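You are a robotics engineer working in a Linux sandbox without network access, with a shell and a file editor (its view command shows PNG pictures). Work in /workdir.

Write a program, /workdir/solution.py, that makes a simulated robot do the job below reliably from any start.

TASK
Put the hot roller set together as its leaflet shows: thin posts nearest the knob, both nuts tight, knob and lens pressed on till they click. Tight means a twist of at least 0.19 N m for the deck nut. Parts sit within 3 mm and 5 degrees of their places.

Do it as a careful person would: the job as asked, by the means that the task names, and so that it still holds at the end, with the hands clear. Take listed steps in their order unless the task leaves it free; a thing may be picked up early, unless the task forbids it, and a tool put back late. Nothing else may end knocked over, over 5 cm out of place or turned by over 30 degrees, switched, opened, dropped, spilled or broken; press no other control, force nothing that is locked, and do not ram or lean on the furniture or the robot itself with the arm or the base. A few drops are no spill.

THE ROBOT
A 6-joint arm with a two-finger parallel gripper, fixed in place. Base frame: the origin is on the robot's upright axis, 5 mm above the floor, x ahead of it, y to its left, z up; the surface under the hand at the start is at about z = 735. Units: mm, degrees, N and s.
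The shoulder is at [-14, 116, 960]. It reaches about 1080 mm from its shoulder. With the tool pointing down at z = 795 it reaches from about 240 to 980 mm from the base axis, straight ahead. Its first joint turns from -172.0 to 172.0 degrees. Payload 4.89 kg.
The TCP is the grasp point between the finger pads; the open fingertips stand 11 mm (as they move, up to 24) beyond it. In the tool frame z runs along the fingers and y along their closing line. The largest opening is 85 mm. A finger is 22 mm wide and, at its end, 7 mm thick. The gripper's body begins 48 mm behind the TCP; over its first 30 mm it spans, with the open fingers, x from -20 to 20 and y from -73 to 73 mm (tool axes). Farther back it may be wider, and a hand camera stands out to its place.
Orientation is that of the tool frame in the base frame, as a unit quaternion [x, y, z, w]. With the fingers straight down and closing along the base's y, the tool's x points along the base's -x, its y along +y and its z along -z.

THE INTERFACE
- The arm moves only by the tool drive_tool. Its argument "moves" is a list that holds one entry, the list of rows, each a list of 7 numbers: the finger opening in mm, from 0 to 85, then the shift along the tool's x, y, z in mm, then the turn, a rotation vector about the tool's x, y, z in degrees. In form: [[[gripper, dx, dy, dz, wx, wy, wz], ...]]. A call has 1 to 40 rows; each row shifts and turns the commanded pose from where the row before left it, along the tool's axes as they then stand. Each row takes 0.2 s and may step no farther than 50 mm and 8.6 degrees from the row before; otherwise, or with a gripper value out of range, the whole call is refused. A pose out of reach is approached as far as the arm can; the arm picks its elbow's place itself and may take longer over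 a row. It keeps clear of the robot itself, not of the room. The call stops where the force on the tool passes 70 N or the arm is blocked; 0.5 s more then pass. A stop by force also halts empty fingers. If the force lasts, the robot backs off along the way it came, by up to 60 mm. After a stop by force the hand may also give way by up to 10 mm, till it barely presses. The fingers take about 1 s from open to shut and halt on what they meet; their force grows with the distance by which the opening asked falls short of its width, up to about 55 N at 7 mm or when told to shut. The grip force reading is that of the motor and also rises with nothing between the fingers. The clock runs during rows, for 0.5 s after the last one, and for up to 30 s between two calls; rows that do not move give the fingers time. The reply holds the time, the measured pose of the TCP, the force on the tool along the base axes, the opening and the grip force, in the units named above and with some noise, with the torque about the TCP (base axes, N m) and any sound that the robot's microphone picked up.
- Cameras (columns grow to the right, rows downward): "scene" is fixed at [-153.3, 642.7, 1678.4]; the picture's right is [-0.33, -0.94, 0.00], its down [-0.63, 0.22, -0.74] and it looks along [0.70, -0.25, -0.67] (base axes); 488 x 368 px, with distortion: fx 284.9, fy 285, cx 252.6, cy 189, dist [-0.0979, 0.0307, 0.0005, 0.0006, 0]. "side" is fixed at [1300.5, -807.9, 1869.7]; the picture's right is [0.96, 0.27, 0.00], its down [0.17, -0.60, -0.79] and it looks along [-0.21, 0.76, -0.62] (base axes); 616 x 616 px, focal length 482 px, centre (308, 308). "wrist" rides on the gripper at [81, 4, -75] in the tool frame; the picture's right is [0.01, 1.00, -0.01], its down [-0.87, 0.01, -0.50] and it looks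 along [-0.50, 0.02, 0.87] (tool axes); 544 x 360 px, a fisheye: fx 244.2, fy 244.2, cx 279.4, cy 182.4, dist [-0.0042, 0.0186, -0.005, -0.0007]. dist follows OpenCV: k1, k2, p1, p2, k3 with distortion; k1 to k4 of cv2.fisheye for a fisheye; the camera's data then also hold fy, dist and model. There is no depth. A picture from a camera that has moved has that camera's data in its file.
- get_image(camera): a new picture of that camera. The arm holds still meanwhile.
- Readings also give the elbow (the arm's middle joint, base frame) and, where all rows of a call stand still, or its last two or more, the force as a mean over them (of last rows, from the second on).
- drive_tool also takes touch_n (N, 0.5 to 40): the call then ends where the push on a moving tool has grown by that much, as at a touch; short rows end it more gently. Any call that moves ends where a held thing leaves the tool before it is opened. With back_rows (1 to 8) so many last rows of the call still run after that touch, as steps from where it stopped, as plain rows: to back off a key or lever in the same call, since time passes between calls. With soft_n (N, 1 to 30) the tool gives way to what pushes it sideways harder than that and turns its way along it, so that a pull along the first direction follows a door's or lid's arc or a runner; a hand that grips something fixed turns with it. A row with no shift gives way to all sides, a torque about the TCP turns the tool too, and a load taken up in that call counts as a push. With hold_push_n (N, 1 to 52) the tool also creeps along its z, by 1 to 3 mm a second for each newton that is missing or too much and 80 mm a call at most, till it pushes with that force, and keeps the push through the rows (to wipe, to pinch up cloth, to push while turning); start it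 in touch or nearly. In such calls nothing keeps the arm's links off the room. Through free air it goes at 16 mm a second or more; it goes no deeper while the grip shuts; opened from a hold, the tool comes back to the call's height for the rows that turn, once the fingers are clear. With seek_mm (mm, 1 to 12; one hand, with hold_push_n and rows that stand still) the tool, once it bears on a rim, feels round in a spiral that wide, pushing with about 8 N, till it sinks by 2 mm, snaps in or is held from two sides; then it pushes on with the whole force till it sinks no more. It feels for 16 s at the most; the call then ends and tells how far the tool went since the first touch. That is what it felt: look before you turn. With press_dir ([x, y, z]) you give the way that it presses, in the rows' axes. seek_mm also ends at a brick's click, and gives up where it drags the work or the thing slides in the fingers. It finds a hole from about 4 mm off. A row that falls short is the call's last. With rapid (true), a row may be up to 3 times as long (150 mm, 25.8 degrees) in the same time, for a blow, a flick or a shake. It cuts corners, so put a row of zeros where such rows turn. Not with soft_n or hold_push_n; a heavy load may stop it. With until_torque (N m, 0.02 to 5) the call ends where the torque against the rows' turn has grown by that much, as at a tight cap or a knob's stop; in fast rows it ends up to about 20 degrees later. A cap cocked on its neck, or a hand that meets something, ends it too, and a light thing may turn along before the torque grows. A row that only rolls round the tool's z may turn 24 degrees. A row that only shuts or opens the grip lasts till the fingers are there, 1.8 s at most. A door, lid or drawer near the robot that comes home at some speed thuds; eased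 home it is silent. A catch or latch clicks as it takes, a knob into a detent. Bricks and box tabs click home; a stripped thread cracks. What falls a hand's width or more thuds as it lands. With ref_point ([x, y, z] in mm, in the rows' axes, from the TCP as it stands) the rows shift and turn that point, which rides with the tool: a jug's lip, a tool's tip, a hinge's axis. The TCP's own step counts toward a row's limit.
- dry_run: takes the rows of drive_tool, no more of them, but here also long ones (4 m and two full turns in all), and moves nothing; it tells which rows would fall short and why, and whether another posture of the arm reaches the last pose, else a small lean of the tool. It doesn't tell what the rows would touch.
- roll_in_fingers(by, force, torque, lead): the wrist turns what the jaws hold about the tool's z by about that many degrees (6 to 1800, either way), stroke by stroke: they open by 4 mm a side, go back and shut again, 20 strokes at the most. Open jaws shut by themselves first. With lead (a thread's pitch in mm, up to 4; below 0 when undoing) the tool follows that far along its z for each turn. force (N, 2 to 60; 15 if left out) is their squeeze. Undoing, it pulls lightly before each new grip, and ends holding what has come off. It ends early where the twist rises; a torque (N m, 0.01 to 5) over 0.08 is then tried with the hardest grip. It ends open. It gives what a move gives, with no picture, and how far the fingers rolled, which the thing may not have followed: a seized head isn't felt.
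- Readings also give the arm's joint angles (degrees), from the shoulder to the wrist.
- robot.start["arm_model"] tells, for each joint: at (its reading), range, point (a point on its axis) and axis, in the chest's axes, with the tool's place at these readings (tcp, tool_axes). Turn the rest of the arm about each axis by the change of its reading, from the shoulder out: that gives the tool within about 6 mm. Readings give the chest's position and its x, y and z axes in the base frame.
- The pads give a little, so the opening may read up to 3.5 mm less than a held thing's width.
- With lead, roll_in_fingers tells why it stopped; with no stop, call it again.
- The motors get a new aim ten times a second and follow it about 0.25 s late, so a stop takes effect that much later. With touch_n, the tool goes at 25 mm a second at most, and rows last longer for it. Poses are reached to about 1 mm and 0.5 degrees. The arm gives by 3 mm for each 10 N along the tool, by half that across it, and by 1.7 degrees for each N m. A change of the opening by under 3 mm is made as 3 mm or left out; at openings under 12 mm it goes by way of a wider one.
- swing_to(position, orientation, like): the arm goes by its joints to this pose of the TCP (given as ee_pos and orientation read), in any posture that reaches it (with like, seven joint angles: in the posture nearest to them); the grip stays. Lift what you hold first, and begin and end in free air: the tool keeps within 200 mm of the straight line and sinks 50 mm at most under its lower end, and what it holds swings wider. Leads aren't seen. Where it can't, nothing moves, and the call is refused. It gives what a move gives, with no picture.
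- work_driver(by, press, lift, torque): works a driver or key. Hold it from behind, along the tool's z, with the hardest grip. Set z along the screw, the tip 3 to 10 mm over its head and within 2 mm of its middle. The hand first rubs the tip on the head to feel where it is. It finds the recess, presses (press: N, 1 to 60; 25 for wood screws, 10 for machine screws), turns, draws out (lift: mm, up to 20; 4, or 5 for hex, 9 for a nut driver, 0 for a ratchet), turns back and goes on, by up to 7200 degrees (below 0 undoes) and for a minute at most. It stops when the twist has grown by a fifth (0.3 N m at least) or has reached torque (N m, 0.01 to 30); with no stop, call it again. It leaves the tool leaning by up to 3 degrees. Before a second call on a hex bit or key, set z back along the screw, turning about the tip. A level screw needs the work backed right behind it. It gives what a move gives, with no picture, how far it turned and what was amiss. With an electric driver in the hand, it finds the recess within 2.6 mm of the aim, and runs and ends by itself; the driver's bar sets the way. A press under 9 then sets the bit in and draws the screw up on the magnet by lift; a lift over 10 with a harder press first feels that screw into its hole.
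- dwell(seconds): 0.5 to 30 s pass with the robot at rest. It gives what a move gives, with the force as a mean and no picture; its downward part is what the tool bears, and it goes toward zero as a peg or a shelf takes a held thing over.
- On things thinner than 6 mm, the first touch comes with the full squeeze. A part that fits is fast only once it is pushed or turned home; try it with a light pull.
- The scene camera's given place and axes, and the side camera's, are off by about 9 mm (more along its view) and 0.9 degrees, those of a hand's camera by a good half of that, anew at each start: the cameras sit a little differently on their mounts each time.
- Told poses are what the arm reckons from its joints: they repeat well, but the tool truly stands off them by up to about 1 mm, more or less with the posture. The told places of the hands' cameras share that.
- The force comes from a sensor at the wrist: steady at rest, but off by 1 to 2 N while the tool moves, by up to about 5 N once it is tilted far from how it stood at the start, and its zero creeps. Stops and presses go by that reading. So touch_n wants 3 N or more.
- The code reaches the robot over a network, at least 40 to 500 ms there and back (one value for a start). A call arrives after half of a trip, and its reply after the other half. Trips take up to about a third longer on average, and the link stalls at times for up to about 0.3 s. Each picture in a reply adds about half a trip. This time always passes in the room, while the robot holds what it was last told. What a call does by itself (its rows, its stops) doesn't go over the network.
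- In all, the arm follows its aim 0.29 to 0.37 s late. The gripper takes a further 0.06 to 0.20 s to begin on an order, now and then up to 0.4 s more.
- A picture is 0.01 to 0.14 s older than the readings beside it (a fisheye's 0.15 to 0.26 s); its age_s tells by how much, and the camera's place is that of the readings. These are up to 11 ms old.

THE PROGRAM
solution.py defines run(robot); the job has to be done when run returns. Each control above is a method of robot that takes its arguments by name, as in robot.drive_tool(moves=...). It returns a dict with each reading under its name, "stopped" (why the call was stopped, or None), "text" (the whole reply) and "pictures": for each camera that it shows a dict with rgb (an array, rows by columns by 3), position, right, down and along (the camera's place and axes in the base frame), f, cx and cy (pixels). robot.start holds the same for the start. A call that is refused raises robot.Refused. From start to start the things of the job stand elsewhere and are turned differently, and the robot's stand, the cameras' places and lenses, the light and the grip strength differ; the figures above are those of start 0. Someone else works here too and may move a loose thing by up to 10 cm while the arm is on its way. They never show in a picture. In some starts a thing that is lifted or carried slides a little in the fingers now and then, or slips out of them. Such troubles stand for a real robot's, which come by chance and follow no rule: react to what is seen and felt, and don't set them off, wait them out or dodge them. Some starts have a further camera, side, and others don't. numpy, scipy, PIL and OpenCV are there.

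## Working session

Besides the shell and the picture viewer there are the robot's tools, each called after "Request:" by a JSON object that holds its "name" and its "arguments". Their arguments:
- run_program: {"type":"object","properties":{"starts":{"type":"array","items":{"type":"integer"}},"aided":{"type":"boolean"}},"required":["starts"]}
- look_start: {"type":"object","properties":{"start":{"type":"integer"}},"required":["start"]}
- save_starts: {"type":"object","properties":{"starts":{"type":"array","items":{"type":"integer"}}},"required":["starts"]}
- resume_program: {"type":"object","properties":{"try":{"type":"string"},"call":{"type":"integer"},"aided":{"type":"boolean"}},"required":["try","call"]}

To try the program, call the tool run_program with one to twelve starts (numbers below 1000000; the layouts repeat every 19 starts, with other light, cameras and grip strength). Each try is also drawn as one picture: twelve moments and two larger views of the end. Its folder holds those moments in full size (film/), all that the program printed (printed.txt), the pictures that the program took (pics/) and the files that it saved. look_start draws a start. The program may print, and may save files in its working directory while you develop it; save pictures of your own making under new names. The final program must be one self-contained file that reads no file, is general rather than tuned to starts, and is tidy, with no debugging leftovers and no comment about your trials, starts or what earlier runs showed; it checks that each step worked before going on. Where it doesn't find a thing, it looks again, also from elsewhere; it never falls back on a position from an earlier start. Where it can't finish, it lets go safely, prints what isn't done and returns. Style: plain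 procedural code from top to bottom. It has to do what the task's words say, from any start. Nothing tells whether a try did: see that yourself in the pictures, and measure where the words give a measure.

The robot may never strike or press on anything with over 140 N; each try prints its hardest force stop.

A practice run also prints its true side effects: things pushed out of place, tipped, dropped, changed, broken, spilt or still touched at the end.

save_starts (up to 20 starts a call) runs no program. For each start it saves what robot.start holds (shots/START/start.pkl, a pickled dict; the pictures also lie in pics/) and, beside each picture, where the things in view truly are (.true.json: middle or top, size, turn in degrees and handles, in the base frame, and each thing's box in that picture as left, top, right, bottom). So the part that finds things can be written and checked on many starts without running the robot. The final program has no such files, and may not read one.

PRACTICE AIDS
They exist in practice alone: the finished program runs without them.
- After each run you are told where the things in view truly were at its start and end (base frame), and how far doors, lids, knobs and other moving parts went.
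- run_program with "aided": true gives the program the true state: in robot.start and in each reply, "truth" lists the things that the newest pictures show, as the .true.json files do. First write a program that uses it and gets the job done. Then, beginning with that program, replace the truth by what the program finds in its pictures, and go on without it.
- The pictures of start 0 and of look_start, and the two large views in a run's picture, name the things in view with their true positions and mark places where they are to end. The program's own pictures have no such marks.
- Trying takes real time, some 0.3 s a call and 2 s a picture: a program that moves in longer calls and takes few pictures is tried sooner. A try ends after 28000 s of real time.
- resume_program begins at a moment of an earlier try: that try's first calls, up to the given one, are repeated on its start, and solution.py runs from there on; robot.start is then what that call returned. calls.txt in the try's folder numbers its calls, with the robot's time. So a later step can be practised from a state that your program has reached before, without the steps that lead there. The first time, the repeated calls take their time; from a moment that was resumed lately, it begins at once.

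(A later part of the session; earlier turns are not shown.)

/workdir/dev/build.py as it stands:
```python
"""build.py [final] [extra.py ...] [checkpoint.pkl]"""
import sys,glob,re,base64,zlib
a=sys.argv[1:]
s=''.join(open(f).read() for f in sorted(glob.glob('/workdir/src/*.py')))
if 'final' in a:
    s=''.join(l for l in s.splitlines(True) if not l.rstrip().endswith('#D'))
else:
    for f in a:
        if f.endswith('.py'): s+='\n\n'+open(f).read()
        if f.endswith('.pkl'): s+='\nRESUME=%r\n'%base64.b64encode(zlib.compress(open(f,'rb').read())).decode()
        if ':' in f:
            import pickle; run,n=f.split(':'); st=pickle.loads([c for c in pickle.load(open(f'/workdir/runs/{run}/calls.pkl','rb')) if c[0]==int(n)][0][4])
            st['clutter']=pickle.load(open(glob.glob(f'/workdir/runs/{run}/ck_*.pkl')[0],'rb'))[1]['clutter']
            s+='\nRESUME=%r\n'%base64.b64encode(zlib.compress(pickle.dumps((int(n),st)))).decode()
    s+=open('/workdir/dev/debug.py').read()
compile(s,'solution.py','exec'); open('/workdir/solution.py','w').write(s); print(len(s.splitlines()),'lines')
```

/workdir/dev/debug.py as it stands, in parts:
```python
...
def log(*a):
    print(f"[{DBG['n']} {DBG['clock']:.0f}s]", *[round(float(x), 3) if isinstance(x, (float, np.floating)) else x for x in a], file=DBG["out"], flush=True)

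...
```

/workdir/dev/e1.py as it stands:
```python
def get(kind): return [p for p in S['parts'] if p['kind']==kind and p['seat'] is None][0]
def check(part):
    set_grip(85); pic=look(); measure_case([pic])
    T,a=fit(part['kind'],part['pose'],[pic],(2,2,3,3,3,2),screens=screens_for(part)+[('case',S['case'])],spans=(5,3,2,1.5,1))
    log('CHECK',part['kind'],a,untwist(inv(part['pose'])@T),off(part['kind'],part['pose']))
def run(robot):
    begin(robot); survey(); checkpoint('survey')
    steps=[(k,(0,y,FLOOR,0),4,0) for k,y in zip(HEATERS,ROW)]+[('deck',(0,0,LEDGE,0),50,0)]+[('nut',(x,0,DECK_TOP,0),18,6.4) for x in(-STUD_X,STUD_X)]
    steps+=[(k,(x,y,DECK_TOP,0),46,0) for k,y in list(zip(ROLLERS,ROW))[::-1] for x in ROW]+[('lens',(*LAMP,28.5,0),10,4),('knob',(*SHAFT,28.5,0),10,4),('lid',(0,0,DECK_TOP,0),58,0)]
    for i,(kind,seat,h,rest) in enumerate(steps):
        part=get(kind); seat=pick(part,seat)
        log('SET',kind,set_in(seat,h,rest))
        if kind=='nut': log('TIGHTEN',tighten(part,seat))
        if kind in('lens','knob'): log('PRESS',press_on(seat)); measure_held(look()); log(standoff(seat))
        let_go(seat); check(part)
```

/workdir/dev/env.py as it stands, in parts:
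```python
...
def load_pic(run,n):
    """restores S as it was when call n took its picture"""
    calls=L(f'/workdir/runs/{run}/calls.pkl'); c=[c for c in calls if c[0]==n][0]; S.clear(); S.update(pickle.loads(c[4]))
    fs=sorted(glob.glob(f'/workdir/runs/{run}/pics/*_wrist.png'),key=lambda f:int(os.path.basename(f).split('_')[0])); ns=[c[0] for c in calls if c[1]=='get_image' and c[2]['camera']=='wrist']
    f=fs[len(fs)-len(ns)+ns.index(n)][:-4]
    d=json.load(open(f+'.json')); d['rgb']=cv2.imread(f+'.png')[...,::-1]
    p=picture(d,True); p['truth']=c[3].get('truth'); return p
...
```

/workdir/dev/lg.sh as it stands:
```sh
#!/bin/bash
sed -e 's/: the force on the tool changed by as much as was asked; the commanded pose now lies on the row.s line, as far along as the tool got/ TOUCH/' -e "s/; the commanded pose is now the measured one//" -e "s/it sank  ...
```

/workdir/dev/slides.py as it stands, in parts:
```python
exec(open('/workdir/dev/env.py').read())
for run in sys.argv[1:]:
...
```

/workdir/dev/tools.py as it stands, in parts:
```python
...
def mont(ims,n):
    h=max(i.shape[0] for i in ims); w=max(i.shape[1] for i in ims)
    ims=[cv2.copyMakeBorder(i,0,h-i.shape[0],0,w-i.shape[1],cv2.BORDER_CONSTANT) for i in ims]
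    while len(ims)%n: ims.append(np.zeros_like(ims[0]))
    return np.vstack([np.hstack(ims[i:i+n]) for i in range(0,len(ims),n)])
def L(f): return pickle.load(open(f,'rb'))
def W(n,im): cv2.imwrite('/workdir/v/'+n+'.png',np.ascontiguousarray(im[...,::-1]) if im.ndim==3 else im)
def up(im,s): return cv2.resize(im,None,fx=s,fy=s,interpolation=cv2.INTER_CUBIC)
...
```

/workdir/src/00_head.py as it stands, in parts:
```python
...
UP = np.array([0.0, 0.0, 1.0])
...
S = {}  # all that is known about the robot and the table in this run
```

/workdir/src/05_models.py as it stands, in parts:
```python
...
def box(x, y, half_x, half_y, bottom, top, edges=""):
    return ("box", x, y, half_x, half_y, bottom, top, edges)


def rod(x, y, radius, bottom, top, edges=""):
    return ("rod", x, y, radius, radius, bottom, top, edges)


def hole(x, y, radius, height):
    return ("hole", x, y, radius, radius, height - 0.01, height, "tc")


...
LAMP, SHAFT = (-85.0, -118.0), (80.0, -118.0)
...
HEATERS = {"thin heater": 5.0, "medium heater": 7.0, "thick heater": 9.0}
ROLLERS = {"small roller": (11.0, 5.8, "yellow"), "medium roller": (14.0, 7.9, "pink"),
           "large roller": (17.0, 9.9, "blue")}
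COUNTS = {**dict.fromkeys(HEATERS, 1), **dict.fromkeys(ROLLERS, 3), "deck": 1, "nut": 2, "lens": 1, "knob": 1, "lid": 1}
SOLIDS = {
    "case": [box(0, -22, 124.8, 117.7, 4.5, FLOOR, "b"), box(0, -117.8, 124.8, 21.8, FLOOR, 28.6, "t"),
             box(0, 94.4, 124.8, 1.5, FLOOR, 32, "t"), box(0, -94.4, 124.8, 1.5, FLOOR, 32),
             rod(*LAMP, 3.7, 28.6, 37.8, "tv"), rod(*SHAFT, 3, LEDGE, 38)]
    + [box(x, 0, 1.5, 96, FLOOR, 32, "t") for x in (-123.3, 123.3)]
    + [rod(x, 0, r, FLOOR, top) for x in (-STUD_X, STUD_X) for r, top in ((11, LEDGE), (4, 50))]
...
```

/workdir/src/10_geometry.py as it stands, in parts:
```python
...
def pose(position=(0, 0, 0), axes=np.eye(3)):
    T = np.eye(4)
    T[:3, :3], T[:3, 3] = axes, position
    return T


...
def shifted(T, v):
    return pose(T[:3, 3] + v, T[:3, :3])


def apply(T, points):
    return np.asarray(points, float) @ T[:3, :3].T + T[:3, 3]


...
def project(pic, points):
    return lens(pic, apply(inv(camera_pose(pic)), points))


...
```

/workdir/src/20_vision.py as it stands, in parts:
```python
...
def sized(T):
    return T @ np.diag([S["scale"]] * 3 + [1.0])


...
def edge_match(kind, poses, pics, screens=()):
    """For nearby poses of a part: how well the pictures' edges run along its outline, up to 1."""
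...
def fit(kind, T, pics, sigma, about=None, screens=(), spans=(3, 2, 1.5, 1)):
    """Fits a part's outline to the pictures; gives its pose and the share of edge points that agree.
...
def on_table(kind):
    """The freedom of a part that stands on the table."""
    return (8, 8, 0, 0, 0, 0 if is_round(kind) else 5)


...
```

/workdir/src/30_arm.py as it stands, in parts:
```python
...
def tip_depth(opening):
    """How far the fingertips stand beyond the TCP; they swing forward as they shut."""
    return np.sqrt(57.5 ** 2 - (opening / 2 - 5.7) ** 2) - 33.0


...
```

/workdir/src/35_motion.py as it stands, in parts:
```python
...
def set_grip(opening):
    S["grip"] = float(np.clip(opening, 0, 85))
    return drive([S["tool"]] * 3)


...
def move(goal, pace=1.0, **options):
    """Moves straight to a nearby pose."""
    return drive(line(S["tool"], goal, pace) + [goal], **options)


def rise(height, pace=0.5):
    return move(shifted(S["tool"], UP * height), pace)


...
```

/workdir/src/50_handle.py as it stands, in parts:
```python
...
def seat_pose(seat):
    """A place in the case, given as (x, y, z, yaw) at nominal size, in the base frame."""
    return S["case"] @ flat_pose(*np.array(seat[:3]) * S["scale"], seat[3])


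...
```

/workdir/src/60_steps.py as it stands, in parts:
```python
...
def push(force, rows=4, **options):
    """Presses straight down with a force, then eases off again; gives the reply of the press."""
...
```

View /workdir/v/a.png

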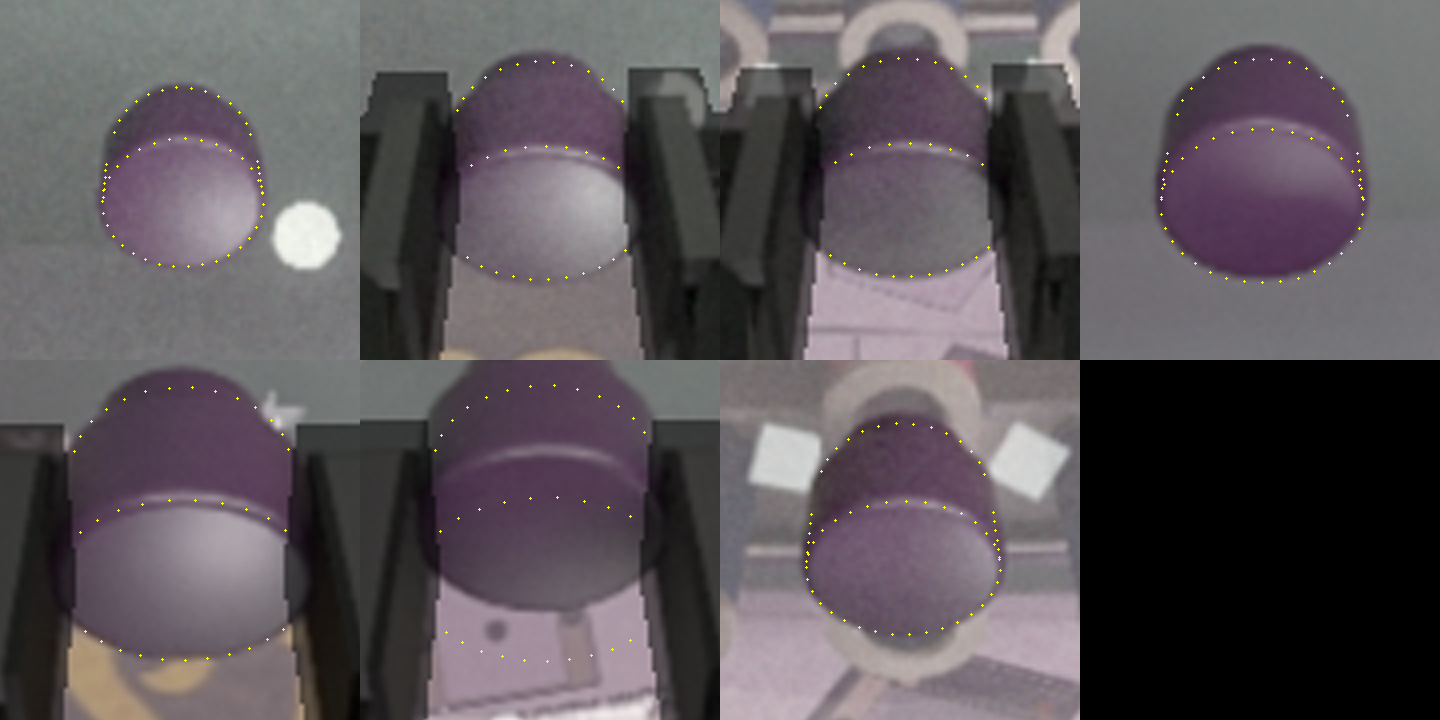

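```bash
cd /workdir && cat > /tmp/a.py <<'E'
exec(open('/workdir/dev/env.py').read())
data=[]
for run,n,held in [('010_start4',547,0),('010_start4',552,1),('010_start7',504,0),('010_start7',509,1),('010_start4',562,0)]:
    p=load_pic(run,n); part=[q for q in S['parts'] if q['kind']=='lid'][0]
    data.append([p,dict(S),p['tool']@S['in_hand'] if held else part['pose']])
def score(kind,solids):
    SOLIDS[kind]=solids; out=[]
    for p,st,T in data:
        S.clear(); S.update(st); out.append(edge_match(kind,[T],[p])[0])
    return np.mean(out)
SOLIDS['lid']=[box(0,0,86.2,86.2,0,66,'bt'),rod(0,0,14,80,91.3,'tv')]
for d in data:
    S.clear(); S.update(d[1]); d[2],a=fit('lid',d[2],[d[0]],on_table('lid')); print(a)
print('neck',np.array([score('lid',[rod(0,0,r,66,78,'b'),rod(0,0,14,78,91)]) for r in np.arange(8,12.1,.5)]))
print('head bottom',np.array([score('lid',[rod(0,0,14,z,91,'b')]) for z in np.arange(72,82.1,1)]))
print('head top',np.array([score('lid',[rod(0,0,14,76,z,'t')]) for z in np.arange(89,93.1,.5)]))
print('head crease',np.array([score('lid',[rod(0,0,14,76,z,'c')]) for z in np.arange(89,93.1,.5)]))
for kind,ns in [('large roller',[(4,233),(4,278),(4,323),(7,242),(7,263),(7,284)]),('medium roller',[(4,365),(4,386),(7,305),(7,326),(7,371)]),('small roller',[(4,473),(7,392),(7,413),(7,434)])]:
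    data=[]
    for s,n in ns:
        p=load_pic(f'010_start{s}',n); T,a=fit(kind,p['tool']@S['in_hand'],[p],(.3,.5,0.01,0,0,0),about=p['tool']); data.append([p,dict(S),T])
    R,b,_=ROLLERS[kind]; print(kind)
    for dr in(0.3,0.6,1.0): print(' foot',dr,np.array([score(kind,[rod(0,0,R-dr,z,55,'b')]) for z in np.arange(-1,7.1,.5)]))
    print(' v',np.array([score(kind,[rod(0,0,R-dr,3,55,'v'),rod(0,0,R,55,58)]) for dr in np.arange(-.2,1.5,.2)]))
    for dr in(-.2,0,.2): print(' top',dr,np.array([score(kind,[rod(0,0,R+dr,55,z,'t')]) for z in np.arange(56,60.1,.5)]),'crease',np.array([score(kind,[rod(0,0,R+dr,50,z,'c')]) for z in np.arange(53,60.1,.5)]))
    print(' hole',np.array([score(kind,[hole(0,0,b,z)]) for z in np.arange(55,60.1,.5)]),np.array([score(kind,[hole(0,0,b+d,58)]) for d in np.arange(-1,1.1,.25)]))
E
python3 /tmp/a.py
```

```text
0.7732558139534884
0.5118110236220472
0.68
0.8444444444444444
0.7682926829268293
neck [0.11 0.18 0.28 0.38 0.46 0.48 0.44 0.36 0.27]
head bottom [0.38 0.38 0.35 0.33 0.32 0.27 0.2  0.13 0.09 0.12 0.13]
head top [0.23 0.29 0.33 0.37 0.39 0.38 0.34 0.28 0.22]
head crease [0.27 0.28 0.28 0.27 0.24 0.2  0.19 0.2  0.2 ]
large roller
 foot 0.3 [0.73 0.72 0.7  0.67 0.63 0.57 0.52 0.52 0.53 0.55 0.58 0.61 0.63 0.65 0.64 0.64 0.62]
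 foot 0.6 [0.69 0.67 0.63 0.59 0.53 0.51 0.52 0.53 0.54 0.56 0.57 0.59 0.6  0.62 0.64 0.65 0.64]
 foot 1.0 [0.61 0.58 0.54 0.51 0.53 0.55 0.57 0.59 0.6  0.61 0.61 0.61 0.62 0.63 0.64 0.64 0.63]
 v [0.55 0.56 0.57 0.59 0.61 0.62 0.62 0.61 0.58]
 top -0.2 [0.01 0.12 0.32 0.5  0.6  0.64 0.63 0.53 0.37] crease [0.56 0.6  0.61 0.58 0.52 0.41 0.28 0.14 0.14 0.21 0.25 0.26 0.22 0.12 0.03]
 top 0 [0.05 0.18 0.38 0.53 0.62 0.64 0.6  0.46 0.29] crease [0.52 0.57 0.59 0.57 0.54 0.47 0.34 0.2  0.12 0.15 0.23 0.26 0.25 0.18 0.06]
 top 0.2 [0.09 0.26 0.45 0.57 0.61 0.61 0.55 0.39 0.23] crease [0.44 0.53 0.57 0.57 0.55 0.49 0.41 0.29 0.16 0.12 0.19 0.25 0.27 0.22 0.12]
 hole [0.42 0.5  0.58 0.64 0.65 0.61 0.51 0.41 0.38 0.34 0.25] [0.57 0.59 0.59 0.56 0.51 0.42 0.42 0.43 0.42]
medium roller
 foot 0.3 [0.74 0.74 0.73 0.72 0.71 0.7  0.69 0.69 0.69 0.69 0.69 0.7  0.7  0.7  0.7  0.69 0.68]
 foot 0.6 [0.71 0.71 0.7  0.7  0.69 0.69 0.68 0.69 0.69 0.69 0.7  0.71 0.72 0.72 0.71 0.69 0.67]
 foot 1.0 [0.69 0.68 0.68 0.68 0.69 0.7  0.7  0.71 0.72 0.73 0.73 0.74 0.74 0.73 0.71 0.68 0.64]
 v [0.76 0.77 0.77 0.78 0.79 0.79 0.79 0.76 0.73]
 top -0.2 [-0.02  0.07  0.23  0.4   0.49  0.52  0.54  0.47  0.33] crease [0.41 0.44 0.45 0.43 0.4  0.32 0.19 0.05 0.02 0.08 0.13 0.15 0.13 0.1  0.06]
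 top 0 [0.01 0.13 0.31 0.46 0.54 0.56 0.53 0.44 0.29] crease [0.4  0.46 0.48 0.47 0.44 0.38 0.28 0.14 0.03 0.05 0.12 0.15 0.13 0.08 0.05]
 top 0.2 [0.05 0.19 0.35 0.48 0.52 0.55 0.5  0.38 0.23] crease [0.35 0.43 0.47 0.48 0.46 0.42 0.34 0.22 0.07 0.03 0.08 0.14 0.14 0.11 0.07]
 hole [0.39 0.47 0.55 0.61 0.61 0.54 0.4  0.32 0.3  0.25 0.17] [0.49 0.51 0.5  0.47 0.4  0.34 0.35 0.35 0.35]
small roller
 foot 0.3 [0.71 0.69 0.67 0.64 0.62 0.6  0.6  0.62 0.65 0.67 0.69 0.71 0.71 0.7  0.69 0.66 0.64]
 foot 0.6 [0.69 0.66 0.64 0.62 0.62 0.63 0.64 0.65 0.66 0.67 0.68 0.7  0.71 0.7  0.69 0.67 0.63]
 foot 1.0 [0.61 0.6  0.59 0.61 0.63 0.65 0.66 0.69 0.7  0.71 0.72 0.73 0.72 0.7  0.67 0.63 0.57]
 v [0.72 0.73 0.74 0.73 0.74 0.75 0.75 0.73 0.7 ]
 top -0.2 [-0.03  0.05  0.18  0.31  0.4   0.43  0.41  0.34  0.22] crease [ 0.32  0.35  0.35  0.32  0.25  0.15  0.04 -0.02  0.03  0.13  0.19  0.19  0.12 -0.   -0.05]
 top 0 [-0.01  0.1   0.23  0.36  0.42  0.43  0.39  0.3   0.16] crease [ 0.29  0.33  0.35  0.33  0.28  0.2   0.09 -0.   -0.01  0.08  0.16  0.2   0.16  0.04 -0.04]
 top 0.2 [0.02 0.15 0.28 0.39 0.42 0.4  0.34 0.23 0.09] crease [ 0.25  0.31  0.34  0.34  0.31  0.24  0.15  0.03 -0.02  0.03  0.12  0.18  0.18  0.1  -0.01]
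 hole [0.32 0.45 0.53 0.56 0.53 0.43 0.26 0.14 0.1  0.07 0.02] [0.29 0.31 0.31 0.31 0.26 0.22 0.25 0.27 0.27]
```

```bash
cd /workdir && ls shots | tr '\n' ' '; nproc; for r in 010_start4 010_start7; do bash dev/lg.sh $r | awk '/plan lens/,/plan lid/' | grep -vE 'case|held|plan' | cut -c1-210; done; bash dev/lg.sh 010_start12 | grep -E 'left' | cut -c1-400
```

```text
0 1 10 11 12 13 14 15 16 17 18 19 2 3 4 5 6 7 8 9 2
[489 993s] relocate lens 0.77 [1.93 0.26 0. 0. 0. 0. ] 
[491 997s] > {'touch_n': 8} F [0.0, 0.5, 0.6] M [-0.09, 0.01, 0.01] open 27.6 
[492 999s] gripped 15.9 15.69 [-0.08 0.01 0.04 0.14 -0.21 -0.29]
[500 1009s] > {'touch_n': 4} F [0.4, 0.9, 0.2] M [-0.13, 0.05, -0.02] open 15.9 stopped in row 5 TOUCH
[500 1009s] touch [ 0.05 0.23 8. -0.22 -0.15 0.15]
[501 1010s] > {'hold_push_n': 7} F [-0.04, 0.74, 2.85] M [-0.1, 0.13, 0.01] open 15.9 
[502 1011s] pushed [ 0.24 0.3 2.2 -0.22 -0.15 0.15]
[502 1011s] SET lens True
[503 1014s] > {'hold_push_n': 15} F [-2.66, 0.9, 13.52] M [-0.14, 0.21, 0.0] open 15.9 
[504 1014s] press 15 [ 0.3 0.42 2.1 -0.22 -0.15 0.15] ['stopped', 'text', 'clock', 'ee_pos', 'orientation', 'contact_force', 'mean force', 'moment', 'opening', 'grip_force', 'joint angles', 'elbow', "joints all
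[505 1017s] > {'hold_push_n': 27} F [-6.85, 2.66, 23.62] M [-0.06, 0.31, 0.0] open 15.9 heard: snap
[506 1018s] press 27 [-0.06 0.25 1.1 -0.11 -0.11 0.15] ['stopped', 'text', 'clock', 'ee_pos', 'orientation', 'contact_force', 'mean force', 'moment', 'opening', 'grip_force', 'joint angles', 'elbow', "joints al
[507 1020s] > {'hold_push_n': 39} F [-8.32, 1.41, 32.16] M [0.05, 0.44, -0.02] open 15.9 
[508 1021s] press 39 [ 1.15 0.73 -3.3 0. -0.08 0.04] ['stopped', 'text', 'clock', 'ee_pos', 'orientation', 'contact_force', 'mean force', 'moment', 'opening', 'grip_force', 'joint angles', 'elbow', "joints allo
[509 1023s] > {'hold_push_n': 52} F [-12.74, 2.44, 45.16] M [0.06, 0.54, -0.04] open 15.6 
[510 1024s] press 52 [ 1.3 0.74 -3.39 0.08 0.06 0.15] ['stopped', 'text', 'clock', 'ee_pos', 'orientation', 'contact_force', 'mean force', 'moment', 'opening', 'grip_force', 'joint angles', 'elbow', "joints all
[510 1024s] PRESS False
[511 1024s] [ 2.04 1.02 -2.66 0.14 -0.14 0.11]
[515 1031s] CHECK lens 0.625 [ 0.38 0.44 1.16 -0.15 1.06 -0. ] 
[517 1034s] relocate knob 0.89 [-0.45 0.12 0. 0. 0. 0. ] 
[519 1039s] > {'touch_n': 8} F [0.5, 0.4, 0.5] M [-0.07, 0.06, 0.0] open 37.2 
[520 1041s] gripped 26.1 25.748 [ 0.43 -0.3 -0.75 0.45 0.06 -0.17]
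[528 1051s] > {'touch_n': 4} F [-0.2, 0.7, 0.5] M [-0.16, 0.06, 0.02] open 26.1 stopped in row 4 TOUCH
[528 1051s] touch [ 0.17 0.31 9.35 -0.03 0.33 -0.16]
[529 1053s] > {'hold_push_n': 7} F [-1.43, 1.18, 6.5] M [-0.16, 0.04, 0.02] open 26.1 
[530 1054s] pushed [ 0.14 0.17 9.25 -0.03 0.33 -0.16]
[531 1058s] > {'hold_push_n': 8, 'seek_mm': 3} F [-1.76, 1.02, 6.84] M [-0.13, -0.04, 0.01] open 26.1 went: [-1.8, 0.0, -7.9] | heard: snap | stopped in row 4: SANK
[532 1058s] sought [-1.62 -0.73 1.54 -0.18 0.39 -0.16]
[532 1058s] SET knob True
[533 1061s] > {'hold_push_n': 15} F [-4.21, 2.23, 14.07] M [-0.13, 0.15, 0.04] open 26.1 
[534 1062s] press 15 [-1.52 -0.81 1.44 -0.34 0.19 -0.05] ['stopped', 'text', 'clock', 'ee_pos', 'orientation', 'contact_force', 'mean force', 'moment', 'opening', 'grip_force', 'joint angles', 'elbow', "joints 
[535 1064s] > {'hold_push_n': 27} F [-6.76, 2.8, 24.21] M [-0.04, 0.23, 0.02] open 26.1 
[536 1065s] press 27 [-1.51 -0.79 1.24 -0.14 0.29 -0.16] ['stopped', 'text', 'clock', 'ee_pos', 'orientation', 'contact_force', 'mean force', 'moment', 'opening', 'grip_force', 'joint angles', 'elbow', "joints 
[537 1067s] > {'hold_push_n': 39} F [-6.67, 3.03, 30.98] M [-0.01, 0.1, 0.08] open 26.1 
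[538 1068s] press 39 [ 0.06 -0.34 -4.65 0.26 -0.03 -0.05] ['stopped', 'text', 'clock', 'ee_pos', 'orientation', 'contact_force', 'mean force', 'moment', 'opening', 'grip_force', 'joint angles', 'elbow', "joints
[539 1070s] > {'hold_push_n': 52} F [-9.9, 3.3, 44.63] M [0.04, 0.18, 0.04] open 26.1 
[540 1072s] press 52 [ 0.09 -0.27 -4.75 0.42 -0.09 0.06] ['stopped', 'text', 'clock', 'ee_pos', 'orientation', 'contact_force', 'mean force', 'moment', 'opening', 'grip_force', 'joint angles', 'elbow', "joints 
[540 1072s] PRESS False
[541 1072s] [ 2.61 0.39 -2.76 1.03 -2.36 0.05]
[545 1078s] CHECK knob 0.98 [-0.56 -0.31 1.29 0.43 -0.93 -0. ] 
[450 975s] relocate lens 0.66 [0.85 0.21 0. 0. 0. 0. ] 
[452 980s] > {'touch_n': 8} F [-0.4, 0.0, 0.0] M [-0.01, -0.04, -0.01] open 27.5 
[453 982s] gripped 16.0 16.028 [ 0.16 -0.31 -0.11 0.21 -0.14 -0. ]
[461 992s] > {'touch_n': 4} F [-0.5, -0.1, 0.9] M [0.02, -0.04, -0.02] open 16.0 stopped in row 7 TOUCH
[461 992s] touch [ 0.02 0.17 2.97 -0.1 -0.1 -0.19]
[461 992s] SET lens True
[462 995s] > {'hold_push_n': 15} F [-3.99, -1.88, 12.43] M [-0.12, 0.15, -0.03] open 16.0 heard: snap
[463 996s] press 15 [-0.35 -0. 1.68 -0.25 0.08 -0.19] ['stopped', 'text', 'clock', 'ee_pos', 'orientation', 'contact_force', 'mean force', 'moment', 'opening', 'grip_force', 'joint angles', 'elbow', "joints all
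[464 998s] > {'hold_push_n': 27} F [-6.89, -3.68, 23.91] M [-0.17, 0.2, -0.04] open 16.0 
[465 999s] press 27 [-0.26 -0.1 1.78 -0.32 0.17 -0.19] ['stopped', 'text', 'clock', 'ee_pos', 'orientation', 'contact_force', 'mean force', 'moment', 'opening', 'grip_force', 'joint angles', 'elbow', "joints al
[466 1002s] > {'hold_push_n': 39} F [-9.1, -5.28, 33.98] M [-0.2, 0.3, -0.01] open 16.0 
[467 1003s] press 39 [-0.32 -0.23 1.58 -0.32 0.17 -0.19] ['stopped', 'text', 'clock', 'ee_pos', 'orientation', 'contact_force', 'mean force', 'moment', 'opening', 'grip_force', 'joint angles', 'elbow', "joints 
[468 1005s] > {'hold_push_n': 52} F [-10.75, -7.39, 42.3] M [-0.17, 0.24, -0.05] open 16.0 
[469 1006s] press 52 [ 0.26 0.91 -1.83 -0.16 0.15 -0.19] ['stopped', 'text', 'clock', 'ee_pos', 'orientation', 'contact_force', 'mean force', 'moment', 'opening', 'grip_force', 'joint angles', 'elbow', "joints 
[469 1006s] PRESS False
[470 1006s] [ 0.44 1.16 0.38 -0.92 0.59 -0.18]
[474 1013s] CHECK lens 0.81 [-0.33 0.43 0.66 -0.03 0.29 -0. ] 
[476 1017s] relocate knob 0.84 [-0.68 0.26 0. 0. 0. 0. ] 
[478 1022s] > {'touch_n': 8} F [-0.3, -0.2, 0.4] M [0.02, -0.03, -0.02] open 38.0 
[479 1024s] gripped 26.5 26.302 [-0.1 -0.02 0.34 -0.1 -0.06 -0.41]
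[487 1035s] > {'touch_n': 4} F [-0.4, -0.5, 0.0] M [-0.01, -0.03, -0.02] open 26.5 stopped in row 5 TOUCH
[487 1035s] touch [ 0.07 -0.4 8.87 -0.18 0.13 0.31]
[488 1036s] > {'hold_push_n': 7} F [-0.74, -0.61, 1.93] M [0.02, -0.01, -0.02] open 26.5 
[489 1037s] pushed [ 0.35 -0.36 3.17 0.01 0. 0.31]
[489 1037s] SET knob True
[490 1040s] > {'hold_push_n': 15} F [-3.79, -1.44, 13.69] M [0.02, -0.03, -0.02] open 26.5 
[491 1041s] press 15 [ 0.43 -0.43 3.07 0.01 0. 0.31] ['stopped', 'text', 'clock', 'ee_pos', 'orientation', 'contact_force', 'mean force', 'moment', 'opening', 'grip_force', 'joint angles', 'elbow', "joints allo
[492 1043s] > {'hold_push_n': 27} F [-6.0, -2.14, 24.0] M [-0.02, 0.02, -0.02] open 26.5 
[493 1044s] press 27 [ 0.54 -0.45 2.97 0.11 -0.07 0.31] ['stopped', 'text', 'clock', 'ee_pos', 'orientation', 'contact_force', 'mean force', 'moment', 'opening', 'grip_force', 'joint angles', 'elbow', "joints a
[494 1047s] > {'hold_push_n': 39} F [-8.16, -2.76, 34.17] M [-0.07, 0.07, -0.02] open 26.5 
[495 1048s] press 39 [ 0.57 -0.4 2.87 0.2 -0.13 0.31] ['stopped', 'text', 'clock', 'ee_pos', 'orientation', 'contact_force', 'mean force', 'moment', 'opening', 'grip_force', 'joint angles', 'elbow', "joints all
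[496 1050s] > {'hold_push_n': 52} F [-6.42, -2.57, 41.05] M [-0.11, 0.08, -0.05] open 26.5 
[497 1051s] press 52 [ 1.03 0.01 -2.63 0.39 -0.26 0.31] ['stopped', 'text', 'clock', 'ee_pos', 'orientation', 'contact_force', 'mean force', 'moment', 'opening', 'grip_force', 'joint angles', 'elbow', "joints a
[497 1051s] PRESS False
[498 1051s] [ 0.52 -0.9 -3.46 0.45 -0.3 0.32]
[502 1058s] CHECK knob 0.898 [-0.19 -0.48 2.86 0.72 -0.24 0. ] 
[46 97s] > {} F [0.2, 0.6, -0.1] M [-0.09, 0.02, -0.02] open 0.0 stopped in row 7: the held thing left the tool
[99 186s] > {} F [0.2, 0.3, 0.1] M [-0.08, 0.05, 0.01] open 0.0 heard: thud | stopped in row 4: the held thing left the tool
stopped in row 4: the held thing left the tool
```

```bash
cd /workdir && cat > /tmp/a.py <<'E'
exec(open('/workdir/dev/env.py').read())
ims=[]
for run,ns in [('010_start4',[515,517,522,526,545]),('010_start7',[474,476,481,485,502])]:
  for i,n in enumerate(ns):
    p=load_pic(run,n); part=[q for q in S['parts'] if q['kind']=='knob'][0]
    T=p['tool']@S['in_hand'] if S['held'] else part['pose']
    if i==0: T=seat_pose((*SHAFT,28,0))
    u=project(p,apply(sized(T),(0,0,9))).astype(int); r=40 if S['held'] else 20
    im=cv2.copyMakeBorder(p['rgb'],99,99,99,99,0); ims.append(up(im[u[1]+99-r:u[1]+99+r,u[0]+99-r:u[0]+99+r],160/r))
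W('a',mont(ims,5))
for run in ('010_start4','010_start7'):
  for c in L(f'/workdir/runs/{run}/calls.pkl'):
    if 'heard' in c[3]: print(run,c[0],c[3]['heard'])
E
python3 /tmp/a.py; ls v; grep -h 'plan knob' runs/010_start[47]/log.txt
```

```text
010_start4 505 snap
010_start4 531 snap
010_start7 327 thud
010_start7 462 snap
a.png
b.png
o1.txt
o2.txt
scene0.png
scene1.png
wrist0.png
wrist1.png
[515 1031s] plan knob 10.977 (array([   0.  ,    0.  ,   28.11,   23.49, -178.46,   -0.  ]), (np.float64(25.748415570677494), 12, 0.0), (80.0, -118.0, 28.5, np.int64(60)))
[474 1013s] plan knob 10.64 (array([   0.  ,    0.  ,   28.32,   90.  , -155.88,   -0.  ]), (np.float64(26.302397306679012), 12, 0.0), (80.0, -118.0, 28.5, np.int64(15)))
```

View /workdir/v/a.png

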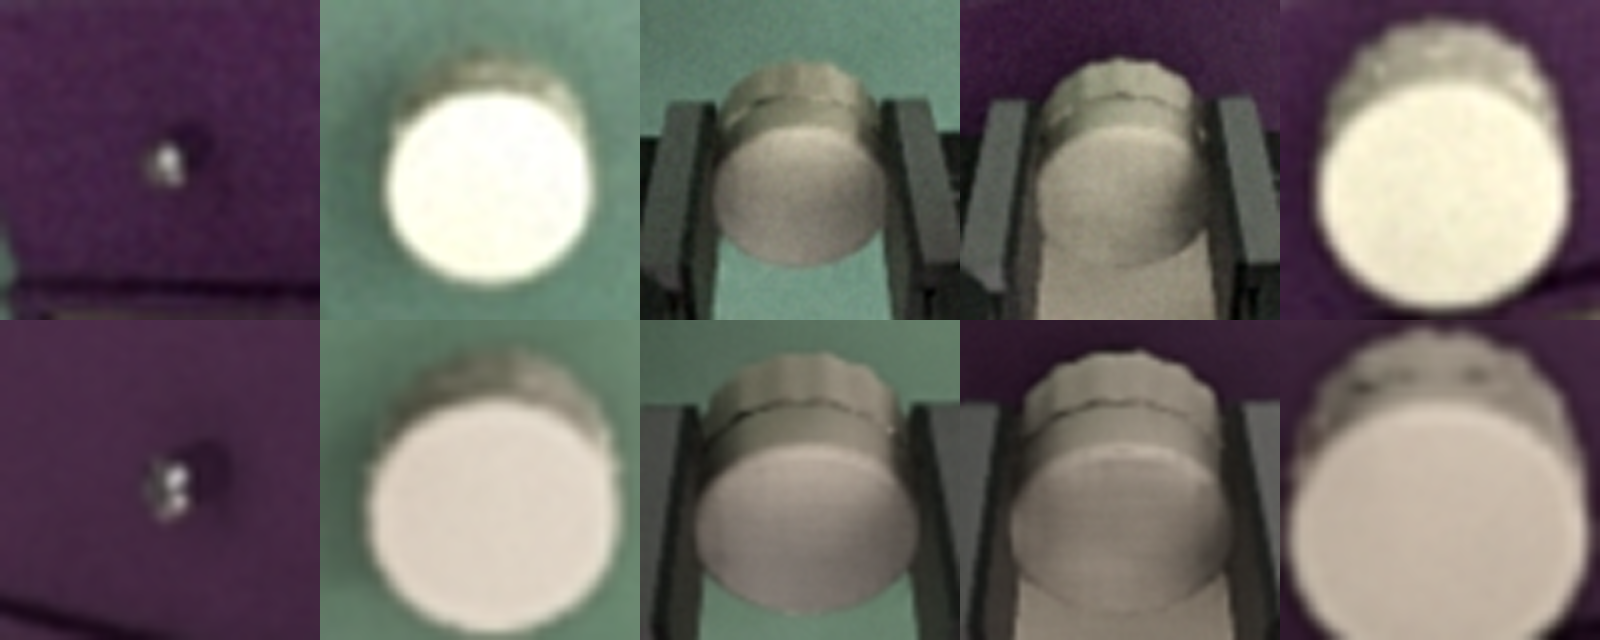

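```bash
cd /workdir && cat > dev/e3.py <<'E'
def resumed():
    seat=(*SHAFT,28.5,0); S['held']=None
    set_grip(0)
    top=seat_pose(seat)[:3,3]+UP*(17.8*S['scale']+tip_depth(0))
    G=pose(top,S['tool'][:3,:3])
    move(shifted(G,UP*12)); move(shifted(G,-UP*3),0.05,touch_n=4); log(S['tool'][:3,3]-top,S['opening'])
    for f in (8,14,20,26,32,38,45,52):
        r=push(f,8); log(f,S['tool'][:3,3]-top)
        if 'heard' in r: break
    rise(80); set_grip(85); check([p for p in S['parts'] if p['kind']=='knob'][0])
E
python3 dev/build.py dev/e1.py dev/e3.py 010_start7:502
```

```text
1323 lines
```

Request:
{"name": "resume_program", "arguments": {"try": "010_start7", "call": 502, "aided": true}}

```text
start 7: the program ran to its end; ended at 1095 s after 21 calls; force stops 0; side effects: none; picture: runs/011_start7/film.png
truly, at the start (base frame, mm): roller case middle [526.0, 390.0, 761.0], turned -64.0 degrees; thin post heater middle [173.0, 404.0, 768.0], turned -54.0 degrees; small hot roller middle [605.0, 179.0, 765.0], turned -20.0 degrees; small hot roller middle [635.0, 62.0, 765.0], turned -11.0 degrees; small hot roller middle [452.0, 171.0, 765.0], turned 63.0 degrees; medium post heater middle [427.0, 623.0, 768.0], turned -139.0 degrees; medium hot roller middle [509.0, 125.0, 765.0], turned 129.0 degrees; medium hot roller middle [413.0, 128.0, 765.0], turned 159.0 degrees; medium hot roller middle [686.0, 87.0, 765.0], turned -174.0 degrees; thick post heater middle [320.0, 537.0, 768.0], turned -34.0 degrees; large hot roller middle [629.0, -20.0, 765.0], turned -27.0 degrees; large hot roller middle [323.0, 347.0, 765.0], turned 35.0 degrees; large hot roller middle [667.0, 206.0, 765.0], turned 165.0 degrees; roller deck middle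 [862.0, 234.0, 747.0], turned 39.0 degrees; roller lid middle [453.0, 827.0, 783.0], turned 51.0 degrees; deck nut middle [113.0, 512.0, 743.0], turned 175.0 degrees
truly, at the end (base frame, mm): roller case middle [525.0, 389.0, 761.0], turned -65.0 degrees; thin post heater middle [495.0, 374.0, 783.0], turned -65.0 degrees; small hot roller middle [471.0, 425.0, 798.0], turned 6.0 degrees; small hot roller middle [519.0, 324.0, 798.0], turned -22.0 degrees; small hot roller middle [495.0, 374.0, 798.0], turned 118.0 degrees; medium post heater middle [545.0, 399.0, 783.0], turned 115.0 degrees; medium hot roller middle [522.0, 449.0, 798.0], turned 154.0 degrees; medium hot roller middle [568.0, 349.0, 798.0], turned 140.0 degrees; medium hot roller middle [784.0, 142.0, 750.0], turned -89.0 degrees; thick post heater middle [596.0, 423.0, 783.0], turned -64.0 degrees; large hot roller middle [620.0, 373.0, 798.0], turned -30.0 degrees; large hot roller middle [572.0, 473.0, 798.0], turned 46.0 degrees; large hot roller middle [595.0, 423.0, 798.0], turned -127.0 degrees; roller deck middle [546.0, 399.0, 775.0], turned -65.0 degrees; roller lid middle [453.0, 827.0, 783.0], turned 51.0 degrees; deck nut middle [592.0, 302.0, 776.0], turned 149.0 degrees
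```

```bash
cd /workdir; bash dev/lg.sh 011_start7 | cut -c1-200
```

```text
[505 1065s] > {'touch_n': 4} F [-0.2, 0.0, 0.9] M [0.01, -0.03, -0.02] open 0.0 stopped in row 8 TOUCH
[505 1065s] [0.59 0.56 2.69] 0.0
[506 1067s] > {'hold_push_n': 8} F [-0.81, 0.0, 7.53] M [-0.03, 0.02, -0.02] open 0.0 
[507 1068s] 8 [0.29 0.46 2.59]
[508 1071s] > {'hold_push_n': 14} F [-1.1, 0.2, 12.26] M [0.0, -0.06, -0.02] open 0.0 
[509 1072s] 14 [0.49 0.46 2.59]
[510 1074s] > {'hold_push_n': 20} F [-1.88, 0.05, 18.23] M [-0.03, 0.0, -0.03] open 0.0 
[511 1075s] 20 [0.69 0.66 2.49]
[512 1078s] > {'hold_push_n': 26} F [-3.24, -0.33, 24.01] M [0.01, 0.04, -0.03] open 0.0 
[513 1079s] 26 [0.49 0.26 2.39]
[514 1081s] > {'hold_push_n': 32} F [-4.7, -0.48, 29.2] M [-0.01, 0.08, -0.03] open 0.0 
[515 1082s] 32 [0.69 0.46 2.39]
[516 1084s] > {'hold_push_n': 38} F [-6.15, 0.13, 34.43] M [0.0, 0.09, -0.03] open 0.0 
[517 1086s] 38 [0.79 0.66 2.39]
[518 1088s] > {'hold_push_n': 45} F [-5.43, -0.41, 39.09] M [-0.01, 0.05, -0.04] open 0.0 heard: snap
[519 1089s] 45 [0.19 0.36 1.09]
[523 1095s] case 0.74 [ 0.49 -0.15 0. 0. 0. 0.11] ERR[-0.11 0.44 0.11] 0.4 truetilt 0
[523 1095s] CHECK knob 1.0 [-0.2 -0.63 1.71 0.74 -0.25 0. ] 
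[523 1095s] cpu 0.186
```

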